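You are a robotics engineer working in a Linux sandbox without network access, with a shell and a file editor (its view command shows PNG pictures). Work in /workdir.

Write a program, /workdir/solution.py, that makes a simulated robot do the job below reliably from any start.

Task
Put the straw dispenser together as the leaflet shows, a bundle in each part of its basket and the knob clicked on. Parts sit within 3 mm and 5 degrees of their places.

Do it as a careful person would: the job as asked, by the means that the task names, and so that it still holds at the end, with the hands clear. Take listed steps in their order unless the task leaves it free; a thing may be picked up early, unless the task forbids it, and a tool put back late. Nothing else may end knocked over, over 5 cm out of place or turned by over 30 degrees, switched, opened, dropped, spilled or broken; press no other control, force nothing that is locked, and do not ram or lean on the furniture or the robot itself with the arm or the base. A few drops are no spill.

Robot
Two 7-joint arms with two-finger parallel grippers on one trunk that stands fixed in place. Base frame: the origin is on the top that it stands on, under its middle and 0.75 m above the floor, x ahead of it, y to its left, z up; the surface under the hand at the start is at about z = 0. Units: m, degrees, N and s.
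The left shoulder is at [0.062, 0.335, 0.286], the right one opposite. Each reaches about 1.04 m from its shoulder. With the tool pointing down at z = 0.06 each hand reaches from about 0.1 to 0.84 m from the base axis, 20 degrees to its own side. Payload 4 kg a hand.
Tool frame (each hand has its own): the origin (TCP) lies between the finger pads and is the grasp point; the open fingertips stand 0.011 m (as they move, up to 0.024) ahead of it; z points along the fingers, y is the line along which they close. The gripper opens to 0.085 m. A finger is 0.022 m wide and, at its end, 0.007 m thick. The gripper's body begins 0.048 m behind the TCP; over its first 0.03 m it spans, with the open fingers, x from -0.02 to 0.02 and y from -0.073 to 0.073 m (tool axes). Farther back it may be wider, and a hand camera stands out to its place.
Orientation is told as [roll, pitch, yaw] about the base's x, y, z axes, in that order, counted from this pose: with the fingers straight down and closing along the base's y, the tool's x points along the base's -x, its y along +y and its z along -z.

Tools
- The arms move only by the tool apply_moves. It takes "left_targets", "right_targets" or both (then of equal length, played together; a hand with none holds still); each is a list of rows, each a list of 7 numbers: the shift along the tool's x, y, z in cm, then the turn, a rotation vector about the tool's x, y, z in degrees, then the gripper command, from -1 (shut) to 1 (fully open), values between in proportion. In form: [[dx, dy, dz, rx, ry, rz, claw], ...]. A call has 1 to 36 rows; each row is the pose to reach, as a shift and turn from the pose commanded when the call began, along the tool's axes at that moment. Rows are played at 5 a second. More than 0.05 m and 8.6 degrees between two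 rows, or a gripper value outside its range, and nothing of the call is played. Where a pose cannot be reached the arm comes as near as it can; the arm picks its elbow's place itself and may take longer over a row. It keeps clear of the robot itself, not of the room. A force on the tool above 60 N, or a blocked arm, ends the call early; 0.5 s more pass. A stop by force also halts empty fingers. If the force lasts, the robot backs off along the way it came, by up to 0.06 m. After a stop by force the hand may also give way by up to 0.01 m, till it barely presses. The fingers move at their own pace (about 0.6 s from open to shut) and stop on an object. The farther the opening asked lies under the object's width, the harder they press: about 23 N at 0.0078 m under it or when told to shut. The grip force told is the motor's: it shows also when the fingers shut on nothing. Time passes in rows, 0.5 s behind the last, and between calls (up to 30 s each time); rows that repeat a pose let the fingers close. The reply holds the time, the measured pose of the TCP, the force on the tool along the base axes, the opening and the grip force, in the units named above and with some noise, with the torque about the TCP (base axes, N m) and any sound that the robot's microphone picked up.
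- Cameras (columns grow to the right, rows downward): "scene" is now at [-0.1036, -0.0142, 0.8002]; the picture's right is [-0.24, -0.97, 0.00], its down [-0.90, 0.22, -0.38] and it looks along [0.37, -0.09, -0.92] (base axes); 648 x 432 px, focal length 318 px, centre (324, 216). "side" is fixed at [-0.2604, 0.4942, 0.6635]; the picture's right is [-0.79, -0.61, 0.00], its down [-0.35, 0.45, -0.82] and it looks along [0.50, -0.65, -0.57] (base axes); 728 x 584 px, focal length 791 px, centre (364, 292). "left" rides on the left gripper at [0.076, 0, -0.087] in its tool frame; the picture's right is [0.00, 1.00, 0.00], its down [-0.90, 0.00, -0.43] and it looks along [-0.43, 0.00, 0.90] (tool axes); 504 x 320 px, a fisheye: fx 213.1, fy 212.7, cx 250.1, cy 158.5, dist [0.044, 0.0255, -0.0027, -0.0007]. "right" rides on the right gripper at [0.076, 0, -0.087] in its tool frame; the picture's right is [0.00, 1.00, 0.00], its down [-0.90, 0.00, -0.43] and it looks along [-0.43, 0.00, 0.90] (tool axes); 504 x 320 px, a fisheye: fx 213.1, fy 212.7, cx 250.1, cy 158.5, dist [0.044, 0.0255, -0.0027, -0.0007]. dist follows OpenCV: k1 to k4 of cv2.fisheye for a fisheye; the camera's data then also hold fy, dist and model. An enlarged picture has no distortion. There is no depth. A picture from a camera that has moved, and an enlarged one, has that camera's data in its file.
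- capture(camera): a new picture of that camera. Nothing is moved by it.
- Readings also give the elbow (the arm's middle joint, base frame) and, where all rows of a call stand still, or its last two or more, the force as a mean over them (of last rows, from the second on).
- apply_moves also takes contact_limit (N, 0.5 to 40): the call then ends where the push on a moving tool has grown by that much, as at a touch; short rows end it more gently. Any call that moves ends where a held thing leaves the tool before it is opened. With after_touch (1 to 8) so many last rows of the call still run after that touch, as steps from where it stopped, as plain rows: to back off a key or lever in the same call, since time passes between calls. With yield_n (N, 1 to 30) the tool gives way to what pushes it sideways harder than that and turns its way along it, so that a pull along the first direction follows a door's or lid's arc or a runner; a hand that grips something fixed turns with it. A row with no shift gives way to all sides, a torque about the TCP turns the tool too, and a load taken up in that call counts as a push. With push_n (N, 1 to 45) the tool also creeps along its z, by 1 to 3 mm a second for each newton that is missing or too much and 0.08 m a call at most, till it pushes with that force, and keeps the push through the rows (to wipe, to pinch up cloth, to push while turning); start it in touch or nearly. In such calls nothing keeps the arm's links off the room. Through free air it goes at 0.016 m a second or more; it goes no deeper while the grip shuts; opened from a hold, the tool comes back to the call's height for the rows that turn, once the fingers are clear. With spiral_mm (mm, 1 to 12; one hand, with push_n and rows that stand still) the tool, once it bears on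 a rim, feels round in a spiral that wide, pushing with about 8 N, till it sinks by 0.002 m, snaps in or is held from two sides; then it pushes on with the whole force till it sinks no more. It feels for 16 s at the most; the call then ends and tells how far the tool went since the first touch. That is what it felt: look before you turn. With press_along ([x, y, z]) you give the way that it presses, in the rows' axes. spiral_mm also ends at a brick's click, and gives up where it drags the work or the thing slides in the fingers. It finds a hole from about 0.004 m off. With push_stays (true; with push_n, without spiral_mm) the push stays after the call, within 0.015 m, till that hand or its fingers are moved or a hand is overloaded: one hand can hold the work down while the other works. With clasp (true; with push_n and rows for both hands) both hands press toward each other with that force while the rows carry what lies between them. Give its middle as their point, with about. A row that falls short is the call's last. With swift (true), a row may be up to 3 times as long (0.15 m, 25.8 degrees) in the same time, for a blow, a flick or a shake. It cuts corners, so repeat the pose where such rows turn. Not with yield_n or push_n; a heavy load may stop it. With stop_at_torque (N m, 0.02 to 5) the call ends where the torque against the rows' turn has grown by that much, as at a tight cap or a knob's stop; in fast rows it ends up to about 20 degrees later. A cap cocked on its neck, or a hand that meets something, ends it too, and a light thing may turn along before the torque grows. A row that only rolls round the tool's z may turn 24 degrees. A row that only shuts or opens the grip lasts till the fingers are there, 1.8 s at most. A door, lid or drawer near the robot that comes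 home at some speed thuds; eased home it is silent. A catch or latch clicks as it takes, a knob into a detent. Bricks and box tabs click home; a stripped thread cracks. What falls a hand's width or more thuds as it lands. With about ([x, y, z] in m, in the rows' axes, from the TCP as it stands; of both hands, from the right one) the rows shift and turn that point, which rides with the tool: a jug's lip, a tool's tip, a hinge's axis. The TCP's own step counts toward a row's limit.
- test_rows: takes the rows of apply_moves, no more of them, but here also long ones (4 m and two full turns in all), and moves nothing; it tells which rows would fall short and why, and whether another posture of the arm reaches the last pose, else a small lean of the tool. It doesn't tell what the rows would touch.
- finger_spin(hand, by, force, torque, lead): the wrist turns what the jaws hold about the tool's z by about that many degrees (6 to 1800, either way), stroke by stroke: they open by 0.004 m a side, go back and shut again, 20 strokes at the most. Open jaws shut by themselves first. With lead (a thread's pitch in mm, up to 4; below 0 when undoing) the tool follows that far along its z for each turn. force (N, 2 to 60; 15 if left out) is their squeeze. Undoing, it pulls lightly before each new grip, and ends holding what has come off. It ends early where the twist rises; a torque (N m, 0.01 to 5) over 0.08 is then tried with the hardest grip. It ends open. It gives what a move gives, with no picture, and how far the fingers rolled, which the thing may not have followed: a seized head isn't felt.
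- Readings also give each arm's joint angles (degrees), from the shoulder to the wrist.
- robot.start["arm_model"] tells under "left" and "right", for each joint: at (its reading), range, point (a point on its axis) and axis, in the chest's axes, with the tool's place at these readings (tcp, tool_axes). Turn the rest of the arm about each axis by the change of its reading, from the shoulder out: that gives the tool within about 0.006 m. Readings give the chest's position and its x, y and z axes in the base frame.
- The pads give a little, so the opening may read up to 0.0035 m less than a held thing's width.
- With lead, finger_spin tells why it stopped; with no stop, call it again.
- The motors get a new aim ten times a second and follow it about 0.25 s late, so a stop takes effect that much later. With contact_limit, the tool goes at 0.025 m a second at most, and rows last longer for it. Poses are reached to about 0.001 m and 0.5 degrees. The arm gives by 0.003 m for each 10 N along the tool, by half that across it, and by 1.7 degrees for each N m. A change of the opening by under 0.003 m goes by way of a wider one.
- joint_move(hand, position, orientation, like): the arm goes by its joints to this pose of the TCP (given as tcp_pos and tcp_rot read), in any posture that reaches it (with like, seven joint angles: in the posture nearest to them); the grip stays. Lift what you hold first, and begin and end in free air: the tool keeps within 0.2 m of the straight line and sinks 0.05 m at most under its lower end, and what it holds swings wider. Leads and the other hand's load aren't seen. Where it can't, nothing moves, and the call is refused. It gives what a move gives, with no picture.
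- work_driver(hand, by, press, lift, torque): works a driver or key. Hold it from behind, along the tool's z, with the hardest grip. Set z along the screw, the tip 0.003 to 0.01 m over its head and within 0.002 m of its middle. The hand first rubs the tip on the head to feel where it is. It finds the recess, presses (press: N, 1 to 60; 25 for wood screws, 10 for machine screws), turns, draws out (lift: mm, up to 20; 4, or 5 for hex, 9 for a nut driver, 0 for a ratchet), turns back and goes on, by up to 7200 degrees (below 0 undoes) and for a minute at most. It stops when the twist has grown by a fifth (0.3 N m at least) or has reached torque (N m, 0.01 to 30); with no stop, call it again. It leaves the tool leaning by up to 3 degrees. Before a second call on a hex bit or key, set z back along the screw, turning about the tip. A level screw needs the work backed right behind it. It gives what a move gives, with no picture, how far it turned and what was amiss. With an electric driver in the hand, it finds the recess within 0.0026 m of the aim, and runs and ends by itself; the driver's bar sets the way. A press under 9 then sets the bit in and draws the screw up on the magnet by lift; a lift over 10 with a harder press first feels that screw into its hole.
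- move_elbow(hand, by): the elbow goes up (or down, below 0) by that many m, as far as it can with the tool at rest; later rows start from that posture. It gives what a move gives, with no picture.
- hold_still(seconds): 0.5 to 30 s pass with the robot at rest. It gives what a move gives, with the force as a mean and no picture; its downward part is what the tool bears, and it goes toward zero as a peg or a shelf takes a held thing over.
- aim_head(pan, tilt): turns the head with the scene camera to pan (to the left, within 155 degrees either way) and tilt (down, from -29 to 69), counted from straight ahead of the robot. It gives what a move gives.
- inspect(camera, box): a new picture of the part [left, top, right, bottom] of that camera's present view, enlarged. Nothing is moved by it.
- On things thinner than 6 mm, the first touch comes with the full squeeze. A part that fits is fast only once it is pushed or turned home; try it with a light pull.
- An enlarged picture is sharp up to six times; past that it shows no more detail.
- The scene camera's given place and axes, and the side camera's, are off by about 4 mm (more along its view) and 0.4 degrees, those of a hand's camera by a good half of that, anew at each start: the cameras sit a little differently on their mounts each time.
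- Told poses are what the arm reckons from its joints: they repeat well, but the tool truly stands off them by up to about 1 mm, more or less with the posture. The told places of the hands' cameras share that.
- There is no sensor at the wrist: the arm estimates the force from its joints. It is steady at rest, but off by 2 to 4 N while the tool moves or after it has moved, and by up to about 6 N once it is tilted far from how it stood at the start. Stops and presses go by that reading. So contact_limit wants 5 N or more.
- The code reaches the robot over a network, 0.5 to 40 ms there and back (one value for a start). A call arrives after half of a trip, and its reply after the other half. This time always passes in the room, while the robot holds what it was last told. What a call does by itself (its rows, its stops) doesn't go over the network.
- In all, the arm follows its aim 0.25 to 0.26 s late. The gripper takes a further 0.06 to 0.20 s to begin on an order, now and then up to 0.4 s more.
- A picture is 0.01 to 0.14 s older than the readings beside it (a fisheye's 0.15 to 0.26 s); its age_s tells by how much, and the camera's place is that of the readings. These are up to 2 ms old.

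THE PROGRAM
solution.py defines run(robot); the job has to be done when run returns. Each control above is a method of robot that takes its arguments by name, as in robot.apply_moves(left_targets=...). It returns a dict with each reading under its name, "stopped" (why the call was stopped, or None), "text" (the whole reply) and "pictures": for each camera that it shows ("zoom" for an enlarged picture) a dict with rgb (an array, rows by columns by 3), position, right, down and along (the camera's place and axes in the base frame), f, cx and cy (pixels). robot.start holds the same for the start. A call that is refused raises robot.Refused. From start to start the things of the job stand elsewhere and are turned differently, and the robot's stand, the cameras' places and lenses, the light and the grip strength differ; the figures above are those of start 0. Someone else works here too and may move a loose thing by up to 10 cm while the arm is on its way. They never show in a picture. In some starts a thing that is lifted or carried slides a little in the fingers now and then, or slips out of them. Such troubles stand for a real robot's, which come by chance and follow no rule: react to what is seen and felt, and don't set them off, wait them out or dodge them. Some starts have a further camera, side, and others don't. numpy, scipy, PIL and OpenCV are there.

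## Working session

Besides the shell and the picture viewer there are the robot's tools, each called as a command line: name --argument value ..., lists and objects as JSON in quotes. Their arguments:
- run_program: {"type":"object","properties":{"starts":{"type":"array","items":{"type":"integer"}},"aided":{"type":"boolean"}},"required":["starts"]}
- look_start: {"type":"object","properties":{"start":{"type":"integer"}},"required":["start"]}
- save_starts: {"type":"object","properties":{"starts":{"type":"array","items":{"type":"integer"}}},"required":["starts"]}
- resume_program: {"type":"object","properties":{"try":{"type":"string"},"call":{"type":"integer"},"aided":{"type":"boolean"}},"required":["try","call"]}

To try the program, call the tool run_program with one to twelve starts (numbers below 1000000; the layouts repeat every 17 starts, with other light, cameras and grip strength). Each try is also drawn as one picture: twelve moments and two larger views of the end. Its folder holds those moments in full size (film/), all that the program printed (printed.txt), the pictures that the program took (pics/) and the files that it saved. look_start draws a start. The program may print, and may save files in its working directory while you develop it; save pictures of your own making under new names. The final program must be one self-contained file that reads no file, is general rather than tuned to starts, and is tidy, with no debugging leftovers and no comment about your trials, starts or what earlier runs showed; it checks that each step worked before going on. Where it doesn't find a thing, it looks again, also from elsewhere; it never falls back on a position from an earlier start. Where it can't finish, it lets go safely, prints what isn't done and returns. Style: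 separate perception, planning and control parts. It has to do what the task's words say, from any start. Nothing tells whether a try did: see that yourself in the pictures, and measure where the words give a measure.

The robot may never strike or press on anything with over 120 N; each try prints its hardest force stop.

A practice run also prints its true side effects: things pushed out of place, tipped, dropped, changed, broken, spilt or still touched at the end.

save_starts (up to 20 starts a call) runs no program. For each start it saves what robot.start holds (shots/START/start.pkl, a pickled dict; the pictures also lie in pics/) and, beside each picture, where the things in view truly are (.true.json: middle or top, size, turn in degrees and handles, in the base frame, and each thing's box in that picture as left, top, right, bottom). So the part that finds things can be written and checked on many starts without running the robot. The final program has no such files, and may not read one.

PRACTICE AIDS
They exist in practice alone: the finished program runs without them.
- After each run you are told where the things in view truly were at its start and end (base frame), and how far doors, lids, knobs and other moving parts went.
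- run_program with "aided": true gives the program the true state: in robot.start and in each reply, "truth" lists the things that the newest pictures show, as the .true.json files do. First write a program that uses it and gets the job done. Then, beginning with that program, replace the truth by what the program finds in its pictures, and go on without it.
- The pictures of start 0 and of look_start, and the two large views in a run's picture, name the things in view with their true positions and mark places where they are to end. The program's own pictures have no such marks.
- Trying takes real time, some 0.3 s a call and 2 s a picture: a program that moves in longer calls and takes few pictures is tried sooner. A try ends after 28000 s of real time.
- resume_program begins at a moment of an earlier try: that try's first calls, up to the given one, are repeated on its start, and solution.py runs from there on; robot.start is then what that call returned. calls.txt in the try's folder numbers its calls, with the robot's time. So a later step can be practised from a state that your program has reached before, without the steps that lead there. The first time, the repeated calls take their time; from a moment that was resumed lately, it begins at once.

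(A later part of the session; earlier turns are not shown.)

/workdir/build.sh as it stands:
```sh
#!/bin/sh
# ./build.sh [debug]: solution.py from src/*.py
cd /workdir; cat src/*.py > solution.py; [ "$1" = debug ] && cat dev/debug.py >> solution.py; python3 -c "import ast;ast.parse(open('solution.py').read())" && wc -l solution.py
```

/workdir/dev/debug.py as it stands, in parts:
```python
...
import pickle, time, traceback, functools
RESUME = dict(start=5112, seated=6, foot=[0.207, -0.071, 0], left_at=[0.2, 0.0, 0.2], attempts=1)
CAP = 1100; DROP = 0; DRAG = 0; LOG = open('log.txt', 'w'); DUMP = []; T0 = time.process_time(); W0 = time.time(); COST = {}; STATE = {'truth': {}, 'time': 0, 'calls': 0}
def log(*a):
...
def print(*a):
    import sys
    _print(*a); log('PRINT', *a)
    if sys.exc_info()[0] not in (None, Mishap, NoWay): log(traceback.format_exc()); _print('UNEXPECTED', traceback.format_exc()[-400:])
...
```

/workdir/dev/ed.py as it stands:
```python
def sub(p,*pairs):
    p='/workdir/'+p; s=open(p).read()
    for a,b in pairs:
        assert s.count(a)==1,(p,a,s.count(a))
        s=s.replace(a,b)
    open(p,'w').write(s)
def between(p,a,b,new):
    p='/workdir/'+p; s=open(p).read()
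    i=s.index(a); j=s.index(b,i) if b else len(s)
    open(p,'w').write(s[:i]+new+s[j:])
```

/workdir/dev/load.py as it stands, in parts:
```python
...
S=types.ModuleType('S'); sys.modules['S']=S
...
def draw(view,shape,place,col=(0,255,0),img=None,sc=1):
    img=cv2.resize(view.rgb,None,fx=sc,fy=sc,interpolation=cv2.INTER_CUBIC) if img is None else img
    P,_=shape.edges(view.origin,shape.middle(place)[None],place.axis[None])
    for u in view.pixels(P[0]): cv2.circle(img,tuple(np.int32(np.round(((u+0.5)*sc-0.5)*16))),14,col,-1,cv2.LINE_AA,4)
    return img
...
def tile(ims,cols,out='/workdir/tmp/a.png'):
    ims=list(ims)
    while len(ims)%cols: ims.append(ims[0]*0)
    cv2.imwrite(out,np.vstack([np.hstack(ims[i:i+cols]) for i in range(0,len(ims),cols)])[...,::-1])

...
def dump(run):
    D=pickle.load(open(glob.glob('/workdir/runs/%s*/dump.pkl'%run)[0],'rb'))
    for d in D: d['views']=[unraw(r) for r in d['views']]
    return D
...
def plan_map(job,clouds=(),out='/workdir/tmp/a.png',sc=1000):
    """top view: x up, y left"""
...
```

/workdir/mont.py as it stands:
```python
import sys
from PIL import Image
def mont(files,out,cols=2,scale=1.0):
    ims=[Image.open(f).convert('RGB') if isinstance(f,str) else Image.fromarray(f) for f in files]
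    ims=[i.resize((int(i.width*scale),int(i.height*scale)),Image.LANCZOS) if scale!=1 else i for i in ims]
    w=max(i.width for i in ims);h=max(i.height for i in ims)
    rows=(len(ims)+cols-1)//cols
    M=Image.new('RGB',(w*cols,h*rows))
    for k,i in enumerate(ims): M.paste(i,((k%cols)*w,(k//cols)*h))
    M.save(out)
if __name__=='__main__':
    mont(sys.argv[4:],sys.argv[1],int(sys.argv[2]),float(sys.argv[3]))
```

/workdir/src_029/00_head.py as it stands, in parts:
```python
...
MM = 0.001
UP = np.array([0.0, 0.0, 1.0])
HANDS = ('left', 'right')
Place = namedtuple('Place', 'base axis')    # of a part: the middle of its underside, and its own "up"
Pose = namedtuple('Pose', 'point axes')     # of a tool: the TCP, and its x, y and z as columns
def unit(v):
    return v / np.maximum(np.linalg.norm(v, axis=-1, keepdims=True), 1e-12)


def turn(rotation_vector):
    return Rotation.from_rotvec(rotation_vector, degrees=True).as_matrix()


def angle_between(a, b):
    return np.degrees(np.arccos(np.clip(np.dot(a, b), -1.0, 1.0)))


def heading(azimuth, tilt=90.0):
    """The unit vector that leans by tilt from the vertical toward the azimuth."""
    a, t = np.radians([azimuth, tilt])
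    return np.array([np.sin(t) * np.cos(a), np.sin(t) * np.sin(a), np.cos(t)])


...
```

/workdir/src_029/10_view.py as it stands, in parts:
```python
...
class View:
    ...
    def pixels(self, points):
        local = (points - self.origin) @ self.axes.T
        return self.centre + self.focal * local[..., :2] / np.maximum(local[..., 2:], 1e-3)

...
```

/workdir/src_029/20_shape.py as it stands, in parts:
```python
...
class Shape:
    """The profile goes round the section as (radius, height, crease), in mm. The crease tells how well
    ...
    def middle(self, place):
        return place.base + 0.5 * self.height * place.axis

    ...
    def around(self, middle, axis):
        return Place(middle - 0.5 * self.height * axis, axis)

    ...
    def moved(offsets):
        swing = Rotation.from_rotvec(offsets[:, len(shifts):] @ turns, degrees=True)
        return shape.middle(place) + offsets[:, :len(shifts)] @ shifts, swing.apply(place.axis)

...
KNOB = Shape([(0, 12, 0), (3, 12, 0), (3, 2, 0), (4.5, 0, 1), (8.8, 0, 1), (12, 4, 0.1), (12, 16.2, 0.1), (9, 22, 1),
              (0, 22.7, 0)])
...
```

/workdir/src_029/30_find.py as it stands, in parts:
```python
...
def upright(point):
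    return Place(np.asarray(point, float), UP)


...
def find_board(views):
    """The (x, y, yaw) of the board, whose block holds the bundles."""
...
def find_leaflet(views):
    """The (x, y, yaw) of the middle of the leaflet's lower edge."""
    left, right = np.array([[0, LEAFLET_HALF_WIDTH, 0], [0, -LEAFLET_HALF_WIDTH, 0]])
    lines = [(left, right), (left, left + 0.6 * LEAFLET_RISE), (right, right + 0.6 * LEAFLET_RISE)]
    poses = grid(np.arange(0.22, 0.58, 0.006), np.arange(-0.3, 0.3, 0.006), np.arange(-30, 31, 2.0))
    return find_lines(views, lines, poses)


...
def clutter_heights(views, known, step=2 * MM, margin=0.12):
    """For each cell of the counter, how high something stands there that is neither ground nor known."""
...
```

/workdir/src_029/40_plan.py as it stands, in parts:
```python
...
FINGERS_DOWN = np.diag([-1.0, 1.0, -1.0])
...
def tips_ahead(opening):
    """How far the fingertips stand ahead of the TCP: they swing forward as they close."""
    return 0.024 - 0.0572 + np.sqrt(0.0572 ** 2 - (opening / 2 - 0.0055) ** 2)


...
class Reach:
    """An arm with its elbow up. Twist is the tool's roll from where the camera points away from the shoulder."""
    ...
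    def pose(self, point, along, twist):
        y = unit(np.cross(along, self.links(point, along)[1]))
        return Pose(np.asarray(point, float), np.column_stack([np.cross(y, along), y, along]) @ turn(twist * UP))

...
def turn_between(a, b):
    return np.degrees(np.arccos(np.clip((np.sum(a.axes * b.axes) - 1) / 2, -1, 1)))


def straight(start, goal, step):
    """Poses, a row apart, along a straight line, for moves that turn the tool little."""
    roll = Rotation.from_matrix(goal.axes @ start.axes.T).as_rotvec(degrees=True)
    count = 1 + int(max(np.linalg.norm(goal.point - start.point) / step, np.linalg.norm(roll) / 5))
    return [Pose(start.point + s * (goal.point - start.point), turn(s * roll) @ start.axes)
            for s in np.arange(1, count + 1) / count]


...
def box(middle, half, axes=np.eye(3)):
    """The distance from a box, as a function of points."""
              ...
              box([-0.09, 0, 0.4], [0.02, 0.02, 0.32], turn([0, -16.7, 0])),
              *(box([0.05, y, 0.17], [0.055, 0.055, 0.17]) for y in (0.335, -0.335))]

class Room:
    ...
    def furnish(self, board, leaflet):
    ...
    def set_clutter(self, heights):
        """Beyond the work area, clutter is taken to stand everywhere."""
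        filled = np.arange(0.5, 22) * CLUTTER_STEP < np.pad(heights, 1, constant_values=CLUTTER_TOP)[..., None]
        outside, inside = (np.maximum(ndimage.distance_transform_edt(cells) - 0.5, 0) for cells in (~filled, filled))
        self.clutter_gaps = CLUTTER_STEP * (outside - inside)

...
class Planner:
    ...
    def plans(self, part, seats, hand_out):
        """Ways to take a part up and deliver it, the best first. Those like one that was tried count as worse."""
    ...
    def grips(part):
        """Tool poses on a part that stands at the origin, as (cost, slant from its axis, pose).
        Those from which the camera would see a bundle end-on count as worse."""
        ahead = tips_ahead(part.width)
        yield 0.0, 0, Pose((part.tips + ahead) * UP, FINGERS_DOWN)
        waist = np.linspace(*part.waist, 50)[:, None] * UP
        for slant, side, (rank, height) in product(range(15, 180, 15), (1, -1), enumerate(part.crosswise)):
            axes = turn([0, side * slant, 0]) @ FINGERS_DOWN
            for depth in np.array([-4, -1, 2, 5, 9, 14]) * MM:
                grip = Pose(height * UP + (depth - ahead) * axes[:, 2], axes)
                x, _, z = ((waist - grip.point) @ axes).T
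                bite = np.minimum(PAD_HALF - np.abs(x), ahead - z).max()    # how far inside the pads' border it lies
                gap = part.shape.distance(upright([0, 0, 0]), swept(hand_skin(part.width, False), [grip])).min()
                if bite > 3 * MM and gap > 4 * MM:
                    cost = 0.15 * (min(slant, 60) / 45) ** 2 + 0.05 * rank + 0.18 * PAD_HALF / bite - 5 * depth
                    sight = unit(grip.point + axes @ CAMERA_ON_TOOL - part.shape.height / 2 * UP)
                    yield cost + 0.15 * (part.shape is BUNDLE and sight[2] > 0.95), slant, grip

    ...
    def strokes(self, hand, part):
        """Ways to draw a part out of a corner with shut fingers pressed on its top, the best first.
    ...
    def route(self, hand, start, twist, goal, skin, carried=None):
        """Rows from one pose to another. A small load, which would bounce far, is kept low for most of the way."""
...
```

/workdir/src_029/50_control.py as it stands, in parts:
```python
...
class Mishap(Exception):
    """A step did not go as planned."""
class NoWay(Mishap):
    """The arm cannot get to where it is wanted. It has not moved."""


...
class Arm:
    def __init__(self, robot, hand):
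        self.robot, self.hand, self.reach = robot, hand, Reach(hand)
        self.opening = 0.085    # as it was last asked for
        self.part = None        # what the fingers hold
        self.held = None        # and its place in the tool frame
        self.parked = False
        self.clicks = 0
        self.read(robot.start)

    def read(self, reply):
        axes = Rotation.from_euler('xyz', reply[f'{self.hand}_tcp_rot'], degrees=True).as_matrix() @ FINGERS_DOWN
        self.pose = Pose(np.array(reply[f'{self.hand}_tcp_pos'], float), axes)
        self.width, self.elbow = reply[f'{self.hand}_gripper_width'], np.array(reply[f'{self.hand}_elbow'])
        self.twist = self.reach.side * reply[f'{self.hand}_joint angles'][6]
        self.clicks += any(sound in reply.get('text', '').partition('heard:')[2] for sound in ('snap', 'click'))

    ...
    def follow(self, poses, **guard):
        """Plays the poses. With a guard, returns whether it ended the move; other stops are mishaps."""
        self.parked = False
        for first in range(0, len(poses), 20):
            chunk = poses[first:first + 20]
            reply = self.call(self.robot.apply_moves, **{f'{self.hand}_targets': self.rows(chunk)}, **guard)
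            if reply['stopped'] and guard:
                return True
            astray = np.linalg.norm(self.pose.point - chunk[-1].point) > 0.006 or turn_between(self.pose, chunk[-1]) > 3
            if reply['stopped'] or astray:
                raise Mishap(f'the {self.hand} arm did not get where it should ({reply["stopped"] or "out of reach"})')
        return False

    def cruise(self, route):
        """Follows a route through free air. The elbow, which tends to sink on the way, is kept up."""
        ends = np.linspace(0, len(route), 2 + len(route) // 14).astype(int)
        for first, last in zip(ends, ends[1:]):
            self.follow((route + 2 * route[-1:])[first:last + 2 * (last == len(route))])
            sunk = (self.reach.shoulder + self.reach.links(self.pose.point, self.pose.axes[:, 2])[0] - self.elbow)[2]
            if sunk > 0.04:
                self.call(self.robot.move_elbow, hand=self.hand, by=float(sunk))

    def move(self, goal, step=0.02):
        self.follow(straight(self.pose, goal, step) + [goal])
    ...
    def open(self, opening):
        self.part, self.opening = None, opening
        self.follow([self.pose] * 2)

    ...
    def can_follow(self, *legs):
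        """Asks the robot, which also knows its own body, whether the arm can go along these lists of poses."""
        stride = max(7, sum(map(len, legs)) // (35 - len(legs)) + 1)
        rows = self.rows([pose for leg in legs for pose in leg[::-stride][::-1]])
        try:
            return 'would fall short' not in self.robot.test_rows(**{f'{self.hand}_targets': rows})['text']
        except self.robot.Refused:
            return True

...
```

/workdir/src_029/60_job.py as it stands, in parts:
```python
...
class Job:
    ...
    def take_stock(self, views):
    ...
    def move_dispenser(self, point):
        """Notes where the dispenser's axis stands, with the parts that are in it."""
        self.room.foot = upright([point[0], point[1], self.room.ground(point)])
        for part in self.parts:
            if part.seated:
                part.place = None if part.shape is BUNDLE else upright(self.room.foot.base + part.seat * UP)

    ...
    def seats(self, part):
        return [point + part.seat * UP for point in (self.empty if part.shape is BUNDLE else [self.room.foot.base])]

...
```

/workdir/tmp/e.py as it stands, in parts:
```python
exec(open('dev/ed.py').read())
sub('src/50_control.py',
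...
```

```bash
cd /workdir; ls runs | tail -4; cut -c1-190 runs/031_start5112/log.txt | grep -v "survey \(foot\|jar\|basket\|lid\)" | head -150
```

```text
029_start5115
029_start5118
029_start5125
031_start5112
 509   1   0  645     joint l [270.0 499.9 399.9] F [0.1, 0.9, 0.5] w 28.4 q [-36, -6, 3, 95, 0, 91, 47] 
 510   2   0  647     joint r [250.1 -579.7 400.2] F [0.6, -0.2, 0.0] w 0.0 q [-36, -1, 17, 90, 0, 90, -70] 
 539  23   1  698     elbow by 0.05 [0.1121, 0.3731, 0.7011] [-31, 10, -75, 124, 12, 54, 67] 
 545  26   1  709     joint l [270.1 500.4 400.0] F [0.6, -0.1, 0.3] w 84.8 q [-44, -6, -4, 95, 0, 91, 92] 
 569  40  16  758 stuck knob [197.3 -56.5 178.4] tilt 15.1 (err [90.3 -101.5 166.4] tilt 180) 0.15
 569  40  18  761 survey knob [107.8 44.7 12.9] tilt 1.6 (err [0.8 -0.3 0.9] tilt 180) 0.62
 590  46  19  787 pin knob [207.2 -71.1 136.5] tilt 26.3 (err [100.2 -116.1 124.5] tilt 180) 0.34 2
 590  46  19  787 CHECK knob False
 596  52  20  799 pin knob [108.0 45.4 10.1] tilt 178.7 (err [1.0 0.4 -1.9] tilt 180) 0.72 2
 596  53  24  809 plan knob right staged tilt 46 twist 17 slant 135 cost 0.03 to [197.8 180.0 29.4]
 610  55  24  820     apply r [150.6 88.0 110.4] F [-0.2, 0.3, 3.0] w 42.3 q [53, 64, -33, 63, 5, 98, -37] 
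 613  56  24  823     apply r [151.1 88.4 69.9] F [0.2, 0.4, 2.6] w 42.3 q [53, 68, -32, 62, 6, 96, -36] 
 615  60  25  828 pick knob [107.8 45.5 11.5] tilt 178.7 (err [0.8 0.5 -0.5] tilt 180) 0.66 moved [-0.2 0.1 0.1]
 620  62  25  834     apply r [120.4 58.6 28.8] F [0.7, 0.5, 2.2] w 42.3 q [53, 68, -31, 74, 6, 84, -36] 
 623  65  25  838 grip knob 24.0
 628  68  25  848 ELBOW off right [130.5 -70.3 -70.5] [0.374, -0.078, 0.4079]
 630  69  25  851     elbow by 0.07 [0.2921, -0.033, 0.4722] [53, 64, -17, 63, -12, 88, 51] 
 634  71  25  859 held knob [180.5 180.4 44.2] tilt 86.1 (err [0.5 0.4 -1.8] tilt 89) 0.82 moved [-2.5 0.3 1.5] 3.9
 636  72  25  862     apply r [196.0 179.0 45.2] F [-0.2, -1.0, 3.1] w 24.0 q [39, 68, -38, 68, -2, 70, 118] 
 638  73  25  866     apply r [195.5 179.4 31.2] F [-1.1, -1.7, 3.7] w 24.0 q [39, 70, -38, 68, -1, 69, 119] 
 647  81  26  880 pin knob [182.0 178.9 11.4] tilt 91.2 (err [2.0 0.9 -0.6] tilt 90) 0.61 2
 654  87  27  892 pin knob [181.8 178.6 11.2] tilt 90.6 (err [1.8 0.6 -0.8] tilt 90) 0.64 4
 654  88  28  894 plan knob right direct tilt 16 twist 105 slant 75 cost 0.02 to [220.3 -83.9 167.8]
 658  91  28  900 sight_dispenser lid [208.3 -70.7 131.0] tilt 0.0 (err [0.3 0.3 0.0] tilt 0) 0.77 moved [0.3 0.2 0.2]
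 668  94  28  912     apply r [161.1 178.3 111.5] F [2.1, -1.7, 2.9] w 42.0 q [90, 39, 4, 90, 17, 51, -98] 
 670  95  28  915     apply r [160.7 178.8 87.3] F [1.1, -1.7, 1.9] w 42.0 q [90, 42, 4, 92, 17, 48, -100] 
 673  99  28  920 pick knob [181.7 178.7 12.0] tilt 90.6 (err [1.7 0.7 0.0] tilt 90) 0.60 moved [-0.1 0.2 -0.0]
 677 101  28  926     apply r [177.0 178.4 30.0] F [0.4, 0.0, 2.1] w 42.0 q [89, 47, 5, 93, 18, 40, -100] 
 682 105  28  931 PRINT knob: the fingers closed to 0 mm, which is not its width.
 694 109  28  946     joint r [249.9 -579.8 399.8] F [2.4, 0.4, 1.1] w 14.8 q [-28, -1, 24, 90, 0, 90, -79] 
 718 126  28  981     joint l [269.7 499.6 399.9] F [-0.3, -0.1, -0.4] w 84.8 q [-35, -6, 4, 95, 0, 91, -90] 
 734 133  28 1002     elbow by 0.05 [0.1681, -0.1721, 0.6609] [57, 27, -28, 69, 12, 86, -10] 
 739 137  32 1014 survey knob [113.5 246.2 8.0] tilt 105.2 (err [1.5 0.2 -4.0] tilt 90) 0.54
 748 143  33 1026 pin knob [114.0 246.1 10.9] tilt 90.7 (err [2.0 0.1 -1.1] tilt 90) 0.57 2
 758 151  34 1042 pin knob [113.6 246.3 10.5] tilt 90.6 (err [1.6 0.3 -1.5] tilt 90) 0.59 4
 758 152  38 1049 plan knob right staged tilt 44 twist 47 slant 135 cost 0.71 to [351.1 -44.6 29.4]
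 772 155  38 1061     apply r [172.5 252.9 111.0] F [-0.6, -1.5, 2.6] w 42.0 q [56, 71, -20, 38, -19, 96, -58] 
 775 156  38 1065     apply r [172.6 253.3 72.6] F [0.2, -0.6, 2.1] w 42.0 q [56, 73, -19, 41, -19, 92, -56] 
 778 160  38 1070 pick knob [114.2 246.6 11.5] tilt 90.6 (err [2.2 0.6 -0.5] tilt 90) 0.68 moved [0.6 0.4 -0.6]
 782 162  38 1075     apply r [131.4 248.5 29.3] F [0.2, -0.1, 2.3] w 42.0 q [58, 74, -19, 49, -19, 82, -54] 
 786 166  38 1080 grip knob 23.6
 794 171  39 1098 held knob [361.6 -60.0 47.4] tilt 90.4 (err [-0.4 1.0 -0.6] tilt 90) 0.74 moved [-0.7 1.1 -0.1] 0.0
 796 172  39 1102     apply r [350.5 -44.1 41.0] F [1.2, -0.7, 4.4] w 23.6 q [59, 57, -16, 92, 46, 76, 18] 
 798 173  39 1106     apply r [349.9 -44.2 29.3] F [1.4, -0.1, 4.5] w 23.6 q [59, 58, -16, 92, 47, 75, 17] 
 809 177  39 1119     joint r [249.9 -580.6 400.3] F [2.3, 0.3, 0.0] w 41.7 q [-42, 0, 11, 90, 0, 91, 60] 
 818 184  39 1133 pin knob [358.6 -61.1 9.9] tilt 91.9 (err [-0.4 0.9 -2.1] tilt 90) 0.72 2
 823 190  40 1142 pin knob [358.6 -61.3 10.4] tilt 90.8 (err [-0.4 0.7 -1.6] tilt 90) 0.66 4
 830 192  41 1152     joint l [270.2 499.6 400.5] F [-0.1, 0.7, 0.4] w 84.8 q [-36, -6, 2, 95, 0, 91, -90] 
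 830 193  41 1152 plan knob right direct tilt 16 twist -121 slant 75 cost 0.02 to [220.4 -83.6 167.8]
 836 197  41 1160 sight_dispenser lid [208.1 -71.2 130.9] tilt 0.0 (err [0.1 -0.2 -0.1] tilt 0) 0.75 moved [0.3 0.4 0.1]
 844 199  41 1169     apply r [369.1 -79.5 110.5] F [0.7, -0.8, 2.5] w 41.7 q [-3, 36, -43, 112, 12, 39, 77] 
 845 200  41 1171     apply r [369.9 -79.3 88.4] F [1.4, -0.7, 1.8] w 41.7 q [-1, 38, -41, 114, 14, 35, 77] 
 848 204  41 1176 pick knob [359.5 -60.6 12.1] tilt 90.8 (err [0.5 1.4 0.1] tilt 90) 0.75 moved [1.0 0.7 0.0]
 852 206  41 1182     apply r [361.9 -65.0 29.2] F [1.7, -0.5, 1.7] w 41.7 q [5, 45, -34, 116, 18, 26, 73] 
 857 210  41 1187 grip knob 24.0
 858 212  42 1192 held knob [368.6 -74.5 68.9] tilt 90.8 (err [0.6 1.5 -1.1] tilt 89) 0.70 moved [-0.3 1.0 0.9] 0.0
 863 215  42 1203     apply r [306.0 -81.4 224.5] F [-0.3, -1.6, 1.2] w 0.0 q [-19, 25, -41, 116, -29, 57, 41] heard: thud, thud stopped in row 8 (right hand): the held thing left the tool; 
 863 215  42 1203 PRINT knob: the knob slipped out of the fingers.
 869 217  42 1211     joint r [249.2 -580.4 400.4] F [1.9, -0.4, 1.2] w 0.0 q [-44, 0, 10, 90, 0, 91, -8] 
 888 233  42 1244     joint l [269.9 500.2 399.7] F [0.6, 0.9, 0.6] w 84.8 q [-39, -6, 0, 95, 0, 91, 91] 
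 902 241  42 1266     elbow by 0.06 [0.1269, -0.3539, 0.7011] [-12, 10, -71, 98, 10, 78, 39] 
 904 243  45 1274 stuck knob [223.7 -84.0 179.6] tilt 29.1 (err [93.7 222.0 167.6] tilt 90) 0.12
 904 243  46 1275 survey knob [131.8 -306.1 11.7] tilt 12.8 (err [1.8 -0.1 -0.3] tilt 90) 0.35
 912 249  47 1289 pin knob [206.0 -66.6 144.2] tilt 21.9 (err [76.0 239.4 132.2] tilt 90) 0.30 2
 912 249  47 1289 CHECK knob False
 919 251  47 1299     joint r [249.3 -580.3 400.4] F [1.1, 0.3, 1.1] w 0.0 q [-64, 0, -11, 89, 0, 91, 80] 
 932 260  48 1323 pin knob [130.5 -307.4 11.8] tilt 87.6 (err [0.5 -1.4 -0.2] tilt 90) 0.51 2
 938 264  49 1333 pin knob [130.4 -306.2 10.2] tilt 89.2 (err [0.4 -0.2 -1.8] tilt 90) 0.57 3
 938 264  51 1335 plan knob NONE
 938 264  51 1336 DRAGGED False knob [130.4 -306.2 12.1] tilt 89.2 (err [0.4 -0.2 0.1] tilt 90)
 938 264  51 1336 PRINT knob: no hand can take it where it is.
 950 266  51 1351     joint l [269.7 500.5 400.2] F [0.6, -0.3, -0.1] w 84.8 q [-36, -6, 3, 95, 0, 91, -90] 
 962 277  52 1374     elbow by 0.05 [0.1629, 0.1909, 0.6701] [56, 25, -28, 74, 11, 84, -59] 
 974 284  52 1395     joint l [269.9 499.6 400.0] F [0.4, 0.3, 0.5] w 84.8 q [-38, -6, 2, 95, 0, 91, 78] 
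 986 288  52 1412     elbow by 0.04 [0.054, -0.1378, 0.6611] [-94, -27, -153, 70, -11, 86, 112] 
 995 294  52 1428     elbow by 0.04 [0.0579, -0.1409, 0.662] [-95, -26, -155, 70, -11, 86, -38] 
 997 296  56 1437 survey knob [131.0 -306.9 10.2] tilt 8.9 (err [1.0 -0.9 -1.8] tilt 90) 0.38
1009 298  56 1455     joint r [250.1 -580.1 400.0] F [1.2, 0.6, 2.5] w 0.0 q [-58, 0, -5, 89, 0, 90, -82] 
1022 306  56 1478 pin knob [130.9 -306.2 11.4] tilt 88.9 (err [0.9 -0.2 -0.6] tilt 90) 0.56 2
1027 310  57 1488 pin knob [130.3 -306.1 9.9] tilt 89.1 (err [0.3 -0.1 -2.1] tilt 90) 0.61 3
1027 310  59 1490 plan knob NONE
1027 310  60 1491 DRAGGED False knob [130.3 -306.1 12.1] tilt 89.1 (err [0.3 -0.1 0.1] tilt 90)
1027 310  60 1491 PRINT knob: no hand can take it where it is.
1039 312  60 1506     joint l [270.0 500.0 400.0] F [1.4, 0.7, -0.1] w 84.8 q [-36, -6, 3, 95, 0, 91, -89] 
1055 328  60 1537     joint l [269.8 500.2 400.2] F [0.0, 0.4, -1.3] w 84.8 q [-38, -6, 1, 95, 0, 91, 91] 
1068 336  65 1564 survey knob [132.8 -306.2 10.7] tilt 86.4 (err [2.8 -0.2 -1.3] tilt 90) 0.33
1074 337  65 1572     joint r [249.7 -580.2 399.8] F [1.7, 0.1, 2.1] w 0.0 q [-47, 0, 6, 90, 0, 91, 91] 
1088 345  66 1593 pin knob [130.5 -307.4 11.1] tilt 87.8 (err [0.5 -1.4 -0.9] tilt 90) 0.54 2
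1093 349  66 1602 pin knob [130.3 -306.3 9.8] tilt 89.2 (err [0.3 -0.3 -2.2] tilt 90) 0.61 3
1093 349  69 1604 plan knob NONE
1093 349  69 1604 DRAGGED False knob [130.3 -306.3 12.1] tilt 89.2 (err [0.3 -0.3 0.1] tilt 90)
1093 349  69 1604 PRINT knob: no hand can take it where it is.
1104 351  69 1621     joint l [269.7 500.0 400.1] F [0.6, 0.6, -0.1] w 84.8 q [-35, -6, 4, 95, 1, 91, -90] 
1104 352  69 1621 Traceback (most recent call last):
  File "solution.py", line 2127, in run
    job.run()
    ~~~~~~~^^
  File "solution.py", line 1566, in run
    self.complete(part)
    ~~~~~~~~~~~~~^^^^^^
  File "solution.py", line 1580, in complete
    self.survey()
    ~~~~~~~~~~~^^
  File "solution.py", line 1665, in survey
    self.robot.hold_still(seconds=0.5)
    ~~~~~~~~~~~~~~~~~~~~~^^^^^^^^^^^^^
  File "solution.py", line 2046, in call
    if STATE['time'] > CAP: raise RuntimeError('debug cap')
                            ^^^^^^^^^^^^^^^^^^^^^^^^^^^^^^^
RuntimeError: debug cap

1104 352  69 1621 END {'joint_move': (17, 103), 'aim_head': (1, 1), 'hold_still': (5, 6), 'capture': (5, 5), 'inspect': (90, 105), 'apply_moves': (190, 613), 'move_elbow': (7, 20), 'test_row
```

```bash
cd /workdir && cat > tmp/t50.py <<'E'
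exec(open('dev/load.py').read())
D=dump('031')
ims=[]
for d in D:
    if d['tag'] in('pick','held') or d['tag']=='pin' and len(d['views'])>2:
        t=[t for t in d['truth'] if t['name'].endswith('knob')]
        p=S.Place(*d['place'])
        print(d['tag'],d['call'],S.KNOB.middle(p)*1000,p.axis,t and {k:t[0][k] for k in t[0] if k not in('name','box','size')})
        if d['tag']=='pick':
            v=d['views'][0]; ims.append(cv2.resize(draw(v,S.KNOB,p),(400,400)))
tile(ims,4)
E
python3 tmp/t50.py; sed -n 95,108p runs/031_start5112/calls.txt; head -3 runs/031_start5112/calls.txt; ls runs/031_start5112/film
```

```text
pick 60 [107.76  45.5   11.46] [-0.   -0.02 -1.  ] {'centre': [0.107, 0.045, 0.012], 'yaw': 22.0, 'tilt': 180, 'foot_top_z': [0.0, 0.024]}
held 71 [180.55 180.4   44.23] [-1.   -0.02  0.07] {'centre': [0.18, 0.18, 0.046], 'yaw': 88.0, 'tilt': 89, 'foot_top_z': [0.03, 0.062]}
pin 87 [181.84 178.56  11.18] [-1.    0.   -0.01] {'centre': [0.18, 0.178, 0.012], 'yaw': 90.0, 'tilt': 90, 'foot_top_z': [-0.003, 0.026]}
pick 99 [181.74 178.73  12.02] [-1.    0.   -0.01] {'centre': [0.18, 0.178, 0.012], 'yaw': 90.0, 'tilt': 90, 'foot_top_z': [-0.003, 0.026]}
pin 151 [113.61 246.26  10.52] [-0.99 -0.12 -0.01] {'centre': [0.112, 0.246, 0.012], 'yaw': 97.0, 'tilt': 90, 'foot_top_z': [-0.003, 0.026]}
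pick 160 [114.18 246.62  11.45] [-0.99 -0.12 -0.01] {'centre': [0.112, 0.246, 0.012], 'yaw': 97.0, 'tilt': 90, 'foot_top_z': [-0.003, 0.026]}
held 171 [361.55 -59.95  47.35] [ 0.49 -0.87 -0.01] {'centre': [0.362, -0.061, 0.048], 'yaw': -151.0, 'tilt': 90, 'foot_top_z': [0.034, 0.062]}
pin 190 [358.56 -61.31  10.39] [ 0.51 -0.86 -0.01] {'centre': [0.359, -0.062, 0.012], 'yaw': -150.0, 'tilt': 90, 'foot_top_z': [-0.003, 0.026]}
pick 204 [359.54 -60.61  12.1 ] [ 0.51 -0.86 -0.01] {'centre': [0.359, -0.062, 0.012], 'yaw': -150.0, 'tilt': 90, 'foot_top_z': [-0.003, 0.026]}
held 212 [368.58 -74.46  68.89] [ 0.51 -0.86 -0.01] {'centre': [0.368, -0.076, 0.07], 'yaw': -153.0, 'tilt': 89, 'foot_top_z': [0.054, 0.085]}
pin 264 [ 130.35 -306.22   10.19] [0.19 0.98 0.01] {'centre': [0.13, -0.306, 0.012], 'yaw': 169.0, 'tilt': 90, 'foot_top_z': [-0.003, 0.026]}
pin 310 [ 130.32 -306.09    9.92] [0.19 0.98 0.02] {'centre': [0.13, -0.306, 0.012], 'yaw': 169.0, 'tilt': 90, 'foot_top_z': [-0.003, 0.026]}
pin 349 [ 130.33 -306.26    9.84] [0.19 0.98 0.01] {'centre': [0.13, -0.306, 0.012], 'yaw': 169.0, 'tilt': 90, 'foot_top_z': [-0.003, 0.026]}
95 167.5 s apply_moves
96 167.5 s inspect
97 168.6 s test_rows
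98 168.7 s test_rows
99 172.2 s apply_moves
100 172.2 s inspect
101 175.3 s apply_moves
102 178.7 s apply_moves
103 179.4 s apply_moves
104 180.3 s apply_moves
105 181.3 s apply_moves
106 182.2 s apply_moves
107 182.2 s inspect
108 183.3 s apply_moves
1 1.0 s apply_moves
2 4.9 s joint_move
3 6.5 s apply_moves
00_0s.png
01_38s.png
02_103s.png
03_144s.png
04_207s.png
05_291s.png
06_447s.png
07_602s.png
08_772s.png
09_870s.png
10_1002s.png
11_1104s.png
```

View /workdir/tmp/a.png

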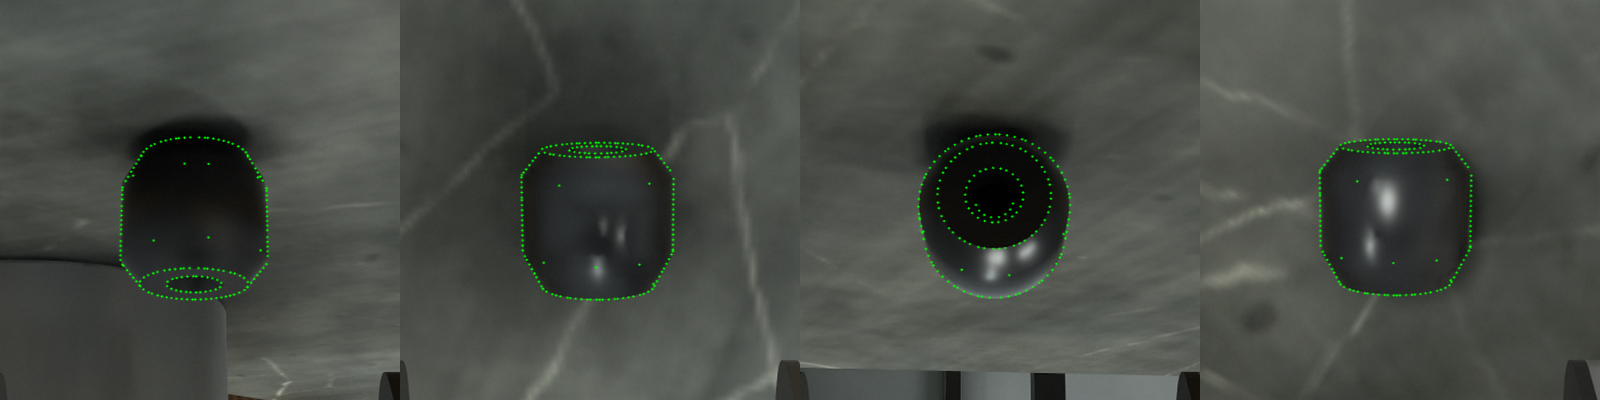

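```bash
cd /workdir && cat > tmp/t51.py <<'E'
exec(open('dev/load.py').read())
import os
job=S.Job(types.SimpleNamespace(start=pickle.load(open('/workdir/shots/5112/start.pkl','rb'))))
for p in job.parts[:6]: p.seated=True
job.move_dispenser(np.array([0.207,-0.071,0])); knob=job.parts[6]; knob.left_at=np.array([0.3,-0.08,0.2])
f='tmp/room5112.pkl'
if not os.path.exists(f):
    SV=[d for d in dump('031') if d['tag']=='survey']; V=SV[2]['views']; job.first_sight=SV[0]['views'][0]; job.take_stock(V)
    H=S.clutter_heights(V,S.partial(job.room.taken,margin=0.012))
    pickle.dump(dict(board=S.find_board(V),leaflet=S.find_leaflet(V),H=H),open(f,'wb'))
o=pickle.load(open(f,'rb')); job.room.furnish(o['board'],o['leaflet']); job.room.set_clutter(o['H']); job.H=o['H']
job.move_dispenser(np.array([0.207,-0.071,0]))
if __name__=='__main__':
    knob.place=S.KNOB.around(np.array([0.1303,-0.3062,0.0121]),S.unit(np.array([0.19,0.98,0.01])))
    P=job.planner
    print([ (p.hand,p.direct,p.grasp.axes[:,2]) for p in S.islice(P.plans(knob,job.seats(knob),'left'),5)])
    print([next(P.strokes(h,knob),None) for h in S.HANDS])
    plan_map(job,sc=700)
    import cv2
    a=cv2.imread('tmp/a.png'); b=[d for d in dump('031') if d['tag']=='pin' and d['call']==264][0]['views']
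    cv2.imwrite('tmp/a.png',np.hstack([cv2.resize(a,(560,400))]+[cv2.resize(v.rgb[...,::-1],(400,400)) for v in b[:2]]))
E
python3 tmp/t51.py; ls runs/031_start5112/pics | sed -n '60,75p' | tr '\n' ' '
```

```text
[]
[None, None]
484_zoom.png 485_zoom.json 485_zoom.png 486_zoom.json 486_zoom.png 490_zoom.json 490_zoom.png 493_zoom.json 493_zoom.png 496_zoom.json 496_zoom.png 501_zoom.json 501_zoom.png 506_zoom.json 506_zoom.png 509_zoom.json 
```

View /workdir/tmp/a.png

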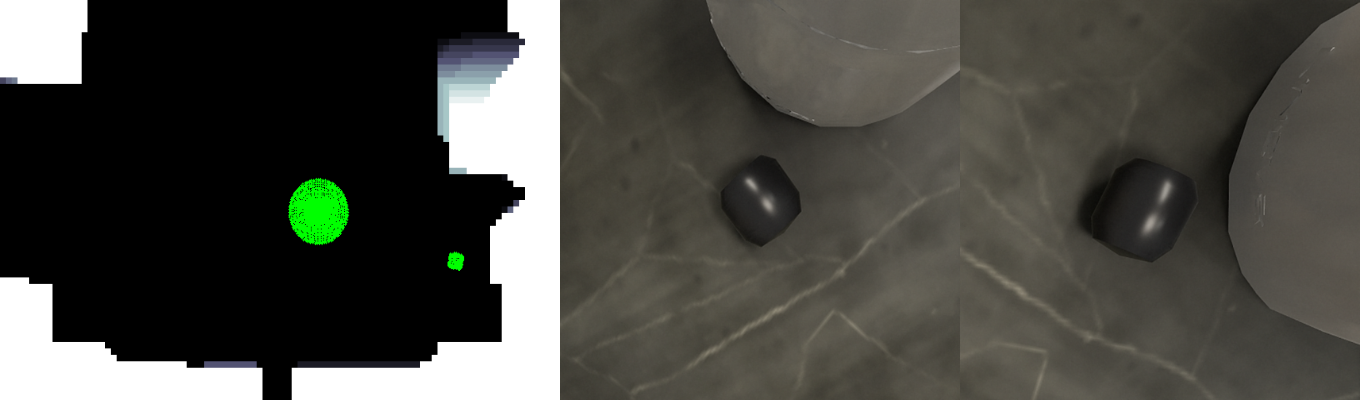

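```bash
cd /workdir && cat > tmp/t52.py <<'E'
exec(open('dev/load.py').read())
D=dump('031')
ims=[]
V=[v for d in D if d['tag']=='survey' for v in d['views']]
def ring(v,y):
    img=v.rgb.copy()
    for z,r in ((0,.047),(0.156,.047),(0.286,.047)):
        for a in range(0,360,6):
            u=v.pixels((np.array([0.062,y,z])+r*S.heading(a))[None])[0]
            if np.all(np.abs(u)<5000): cv2.circle(img,tuple(np.int32(u)),1,(0,255,0),-1)
    return img
b=[d for d in D if d['tag']=='pin' and d['call']==264][0]['views']
ims=[cv2.resize(ring(v,-0.335),(400,400)) for v in b[:3]]
n=0
for v in V:
    for y in (0.335,-0.335):
        p=np.array([0.062,y,0.03]); u=v.pixels(p[None])[0]; h,w=v.rgb.shape[:2]
        if v.camera!='scene' and 60<u[0]<w-60 and 60<u[1]<h-40 and n<5:
            n+=1; ims.append(cv2.resize(ring(v,y),(400,400)))
tile(ims,4)
E
python3 tmp/t52.py
```

```text
(no output)
```

View /workdir/tmp/a.png

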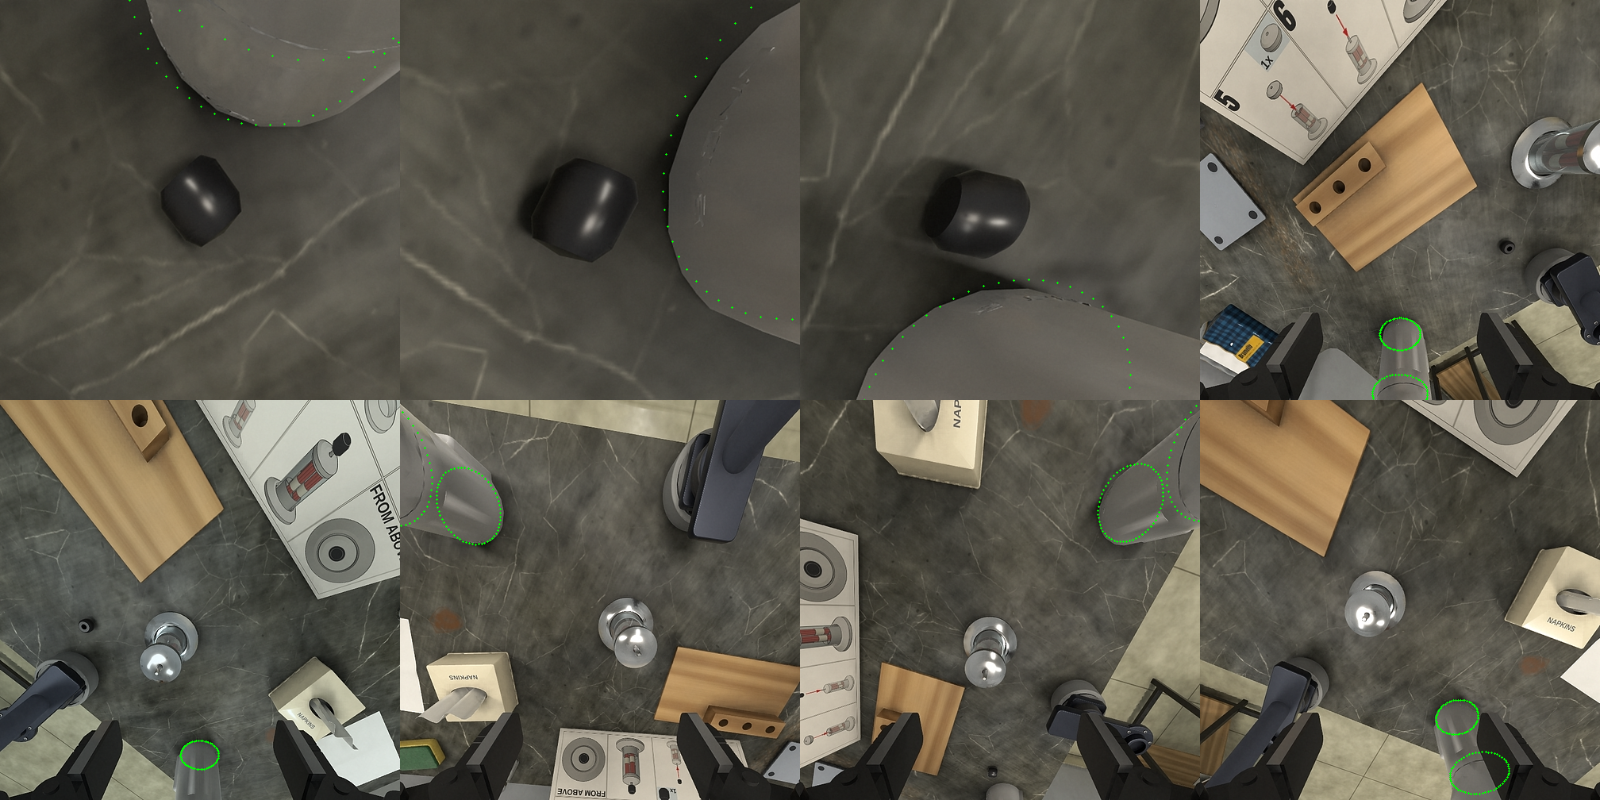

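```bash
cd /workdir && grep -n "KNOB = " -A3 src/20_shape.py; grep -n "def distance" -A22 src/20_shape.py; grep -n "NoWay\|ROBOT_BODY\|fixtures" src/*.py
```

```text
157:KNOB = Shape([(0, 12, 0), (3, 12, 0), (3, 2, 0), (4.5, 0, 1), (8.8, 0, 1), (12, 4, 0.1), (12, 16.2, 0.1), (9, 22, 1),
158-              (0, 22.7, 0)])
159-JAR_RIM = Shape([(28, 0, 0), (28, 2, 1), (25.8, 2, 1), (25, 0, 0)], outline=0, clear=True)
32:    def distance(self, place, points):
33-        """How far the points lie outside the part, up to about RIM."""
34-        offsets = points - place.base
35-        height = offsets @ place.axis
36-        radius = np.sqrt(np.maximum(np.einsum('...i,...i', offsets, offsets) - height ** 2, 0))
37-        cells = [np.clip(v / self.CELL + 0.5, 0, n - 1).astype(int)
38-                 for v, n in zip((height + self.RIM, radius), self.distances.shape)]
39-        return self.distances[tuple(cells)]
40-
41-    def resting(self, axis, ground):
42-        """The height of the part's middle when it rests on level ground with this axis."""
43-        across = np.sqrt(max(1 - axis[2] ** 2, 0))
44-        return ground + np.max(self.corners[:, 0] * across - (self.corners[:, 1] - self.height / 2) * axis[2])
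45-
46-    def skin(self, place, step=6 * MM):
47-        """Points all over the part's surface."""
48-        rings = [a + (b - a) * s for a, b in zip(self.corners, np.roll(self.corners, -1, axis=0))
49-                 for s in np.arange(0, 1, step / max(np.linalg.norm(b - a), step))]
50-        local = [[r * np.cos(a), r * np.sin(a), z] for r, z in rings
51-                 for a in np.linspace(0, 2 * np.pi, 1 + int(2 * np.pi * r / step), endpoint=False)]
52-        return place.base + np.array(local) @ axes_around(place.axis).T
53-
54-    def contour(self, slant, octave):
src/40_plan.py:227:ROBOT_BODY = [partial(MAST_FOOT.distance, upright([0, 0, 0])), box([-0.0225, 0, 0.095], [0.0975, 0.026, 0.01]),
src/40_plan.py:242:        self.floors, self.blocks, self.fixtures = [lambda points: points[..., 2]], [], list(ROBOT_BODY)
src/40_plan.py:251:            self.fixtures.append(box(origin + rise / 2 + 0.1 * behind, half,
src/40_plan.py:253:            self.fixtures.append(lambda points: origin[0] + rise[0] + 0.05 - points[..., 0])
src/40_plan.py:272:        return np.any([distance(points) < margin for distance in self.fixtures + with_block * self.blocks] +
src/40_plan.py:278:        return middle[2] > shape.resting(place.axis, -0.01) and all(thing(middle) > 0 for thing in self.fixtures)
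src/40_plan.py:292:        return self.blocks + self.fixtures + [partial(shape.distance, place) for shape, place in self.solids(without)]
src/50_control.py:14:class NoWay(Mishap):
src/60_job.py:106:        raise NoWay(f'the {arm.hand} hand finds no way to {what}')
src/60_job.py:222:                with suppress(NoWay):
```

```bash
cd /workdir && python3 - <<'E'
exec(open('dev/ed.py').read())
sub('src/40_plan.py',
("""ROBOT_BODY = [""","""SHOULDER_POST = Shape([(0, 0, 0), (51, 0, 0), (51, 340, 0), (0, 340, 0)])
ROBOT_BODY = ["""),
("""*(box([0.05, y, 0.17], [0.055, 0.055, 0.17]) for y in (0.335, -0.335))]""",
 """*(partial(SHOULDER_POST.distance, upright(Reach(hand).shoulder * [1, 1, 0])) for hand in HANDS)]"""),
("""        Those from which the camera would see a bundle end-on count as worse.\"\"\"
        ahead = tips_ahead(part.width)
        yield 0.0, 0, Pose((part.tips + ahead) * UP, FINGERS_DOWN)
""","""        Those from which the camera would see a bundle end-on count as worse. The knob, which is
        as long as it is wide, may also be fetched out of a corner by its ends.\"\"\"
        ahead = tips_ahead(part.width)
        yield 0.0, 0, Pose((part.tips + ahead) * UP, FINGERS_DOWN)
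        for side, depth in product((1, -1) if part.shape is KNOB else (), (0, 3 * MM, 6 * MM)):
            axes = turn([90 * side, 0, 0])
            yield 1.2 - 40 * depth, np.inf, Pose(KNOB.height / 2 * UP + (depth - ahead) * axes[:, 2], axes)
"""))
sub('src/50_control.py',
('''    """The arm cannot get to where it is wanted. It has not moved."""''','''    """The arm cannot get to where it is wanted."""'''),
("""        self.clicks = 0
""","""        self.clicks = 0
        self.dead_ends = []     # goals of which it fell short
"""),
("""            astray = np.linalg.norm(self.pose.point - chunk[-1].point) > 0.006 or turn_between(self.pose, chunk[-1]) > 3
            if reply['stopped'] or astray:
                raise Mishap(f'the {self.hand} arm did not get where it should ({reply["stopped"] or "out of reach"})')
""","""            if reply['stopped']:
                raise Mishap(f'the {self.hand} arm was stopped ({reply["stopped"]})')
            if not alike(self.pose, chunk[-1], 0.006, 3):
                raise NoWay(f'the {self.hand} arm fell short of its goal')
"""),
("""        for first, last in zip(ends, ends[1:]):
            self.follow((route + 2 * route[-1:])[first:last + 2 * (last == len(route))])
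""","""        for first, last in zip(ends, ends[1:]):
            try:
                self.follow((route + 2 * route[-1:])[first:last + 2 * (last == len(route))])
            except NoWay:
                self.dead_ends.append(route[-1])
                raise
"""),
("""        stride = max(7,""","""        if any(alike(leg[-1], end, 0.04, 30) for leg in legs for end in self.dead_ends):
            return False
        stride = max(7,"""))
sub('src/40_plan.py',
("""def straight(start, goal, step):""","""def alike(a, b, distance, angle):
    return np.linalg.norm(a.point - b.point) <= distance and turn_between(a, b) <= angle


def straight(start, goal, step):"""))
E
cat > tmp/t53.py <<'E'
__name__='x'
exec(open('tmp/t51.py').read())
P=job.planner
import sys
def test(x,y,az,tilt=90):
    knob.place=S.KNOB.around(np.array([x,y,0.012]),S.heading(az,tilt)); t=time.time()
    p=next(P.plans(knob,job.seats(knob),'left'),None)
    if p is None:
        return 'drag' if any(next(P.strokes(h,knob),None) for h in S.HANDS) else 'NONE'
    g=list(P.grips(knob))[p.grip]
    return '%s%s%3s/%2.0f'%(p.hand[0],'d' if p.direct else 's',g[1],S.angle_between(p.grasp.axes[:,2],-S.UP))
print(test(0.1303,-0.3062,79))
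sgn=int(sys.argv[1])
for a in (-30,15,60,105):
  for r in (0.06,0.075,0.1):
    c=np.array([0.062,-0.335*sgn,0])+r*S.heading(a*sgn)
    print(a,r,c[:2],[test(c[0],c[1],(a+d)*sgn) for d in (0,45,90,135,180)],test(c[0],c[1],0,0),flush=True)
E
(time timeout 280 python3 tmp/t53.py 1) > tmp/o1.txt 2>&1 & timeout 280 python3 tmp/t53.py -1 > tmp/o2.txt 2>&1; wait; cat tmp/o1.txt tmp/o2.txt
```

```text
rsinf/45
-30 0.06 [ 0.11 -0.36] ['rd 45/45', 'NONE', 'rsinf/45', 'NONE', 'rs135/45'] rd 45/45
-30 0.075 [ 0.13 -0.37] ['rd 45/45', 'rsinf/45', 'rsinf/45', 'lsinf/45', 'rs135/45'] ld 45/45
-30 0.1 [ 0.15 -0.39] ['lsinf/60', 'rd 45/45', 'ld 30/60', 'rsinf/45', 'lsinf/60'] ld 45/45
15 0.06 [ 0.12 -0.32] ['ld 45/45', 'NONE', 'lsinf/45', 'NONE', 'ls135/45'] ld 30/30
15 0.075 [ 0.13 -0.32] ['ld 45/45', 'rsinf/45', 'lsinf/30', 'lsinf/45', 'ls120/30'] ld 30/30
15 0.1 [ 0.16 -0.31] ['ld 75/21', 'ld 60/30', 'lsinf/30', 'ld 90/15', 'ls105/21'] ld 15/15
60 0.06 [ 0.09 -0.28] ['ld 45/45', 'NONE', 'lsinf/45', 'NONE', 'ls135/45'] ld 45/45
60 0.075 [ 0.1  -0.27] ['ld 45/45', 'lsinf/45', 'lsinf/45', 'ls135/45', 'ls135/45'] ld 30/30
60 0.1 [ 0.11 -0.25] ['ld 75/15', 'rd 45/45', 'lsinf/15', 'ld 90/15', 'ls105/15'] ld 15/15
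105 0.06 [ 0.05 -0.28] ['NONE', 'NONE', 'NONE', 'NONE', 'NONE'] NONE
105 0.075 [ 0.04 -0.26] ['NONE', 'ld 30/60', 'NONE', 'lsinf/45', 'NONE'] rd 45/45
105 0.1 [ 0.04 -0.24] ['ld 75/15', 'ld 90/15', 'ls150/60', 'ls105/15', 'lsinf/60'] ld 30/30

real	3m14.223s
user	3m12.991s
sys	0m0.087s
rsinf/45
-30 0.06 [0.11 0.36] ['ld 45/45', 'NONE', 'lsinf/45', 'NONE', 'ls135/45'] ld 45/45
-30 0.075 [0.13 0.37] ['ld 45/45', 'lsinf/45', 'lsinf/45', 'lsinf/45', 'ls135/45'] ld 45/45
-30 0.1 [0.15 0.39] ['ld 45/45', 'ld 45/45', 'rd 30/60', 'lsinf/45', 'ls120/30'] rd 30/30
15 0.06 [0.12 0.32] ['rd 30/60', 'NONE', 'lsinf/45', 'NONE', 'ls135/45'] rd 30/30
15 0.075 [0.13 0.32] ['rd 45/45', 'lsinf/45', 'lsinf/45', 'lsinf/45', 'rs120/30'] rd 30/30
15 0.1 [0.16 0.31] ['rd 60/30', 'rd 60/30', 'rsinf/15', 'rd 90/15', 'rs105/15'] rd 15/15
60 0.06 [0.09 0.28] ['ld 45/45', 'NONE', 'lsinf/45', 'NONE', 'ls135/45'] ld 45/45
60 0.075 [0.1  0.27] ['ld 45/45', 'lsinf/45', 'lsinf/45', 'ls135/45', 'ls135/45'] rd 30/30
60 0.1 [0.11 0.25] ['ld 45/45', 'ld 45/45', 'lsinf/45', 'rd 90/15', 'ls120/30'] rd 15/15
105 0.06 [0.05 0.28] ['NONE', 'NONE', 'NONE', 'NONE', 'NONE'] NONE
105 0.075 [0.04 0.26] ['NONE', 'lsinf/45', 'NONE', 'ls135/45', 'NONE'] ld 45/45
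105 0.1 [0.04 0.24] ['rsinf/60', 'rd 90/15', 'rs150/60', 'ls135/45', 'rsinf/60'] ld 45/45
```

```bash
cd /workdir && python3 - <<'E'
exec(open('dev/ed.py').read())
sub('dev/debug.py',
("left_at=[0.2, 0.0, 0.2]","left_at=[0.3, 0.2, 0.2]"),("CAP = 1100;","CAP = 400;"),
("if STATE['time'] > CAP:","if STATE['time'] > CAP + self.start['time']:"))
E
./build.sh debug; grep -n "joint_move" runs/031_start5112/calls.txt | sed -n '8,22p' | tr '\n' ';'
```

```text
2146 solution.py
325:325 508.0 s joint_move;326:326 508.9 s joint_move;327:327 510.3 s joint_move;351:351 545.0 s joint_move;434:434 694.0 s joint_move;451:451 717.6 s joint_move;502:502 809.1 s joint_move;517:517 830.3 s joint_move;542:542 869.4 s joint_move;558:558 887.5 s joint_move;576:576 919.2 s joint_move;591:591 949.6 s joint_move;609:609 974.4 s joint_move;623:623 1008.8 s joint_move;637:637 1038.7 s joint_move;
```

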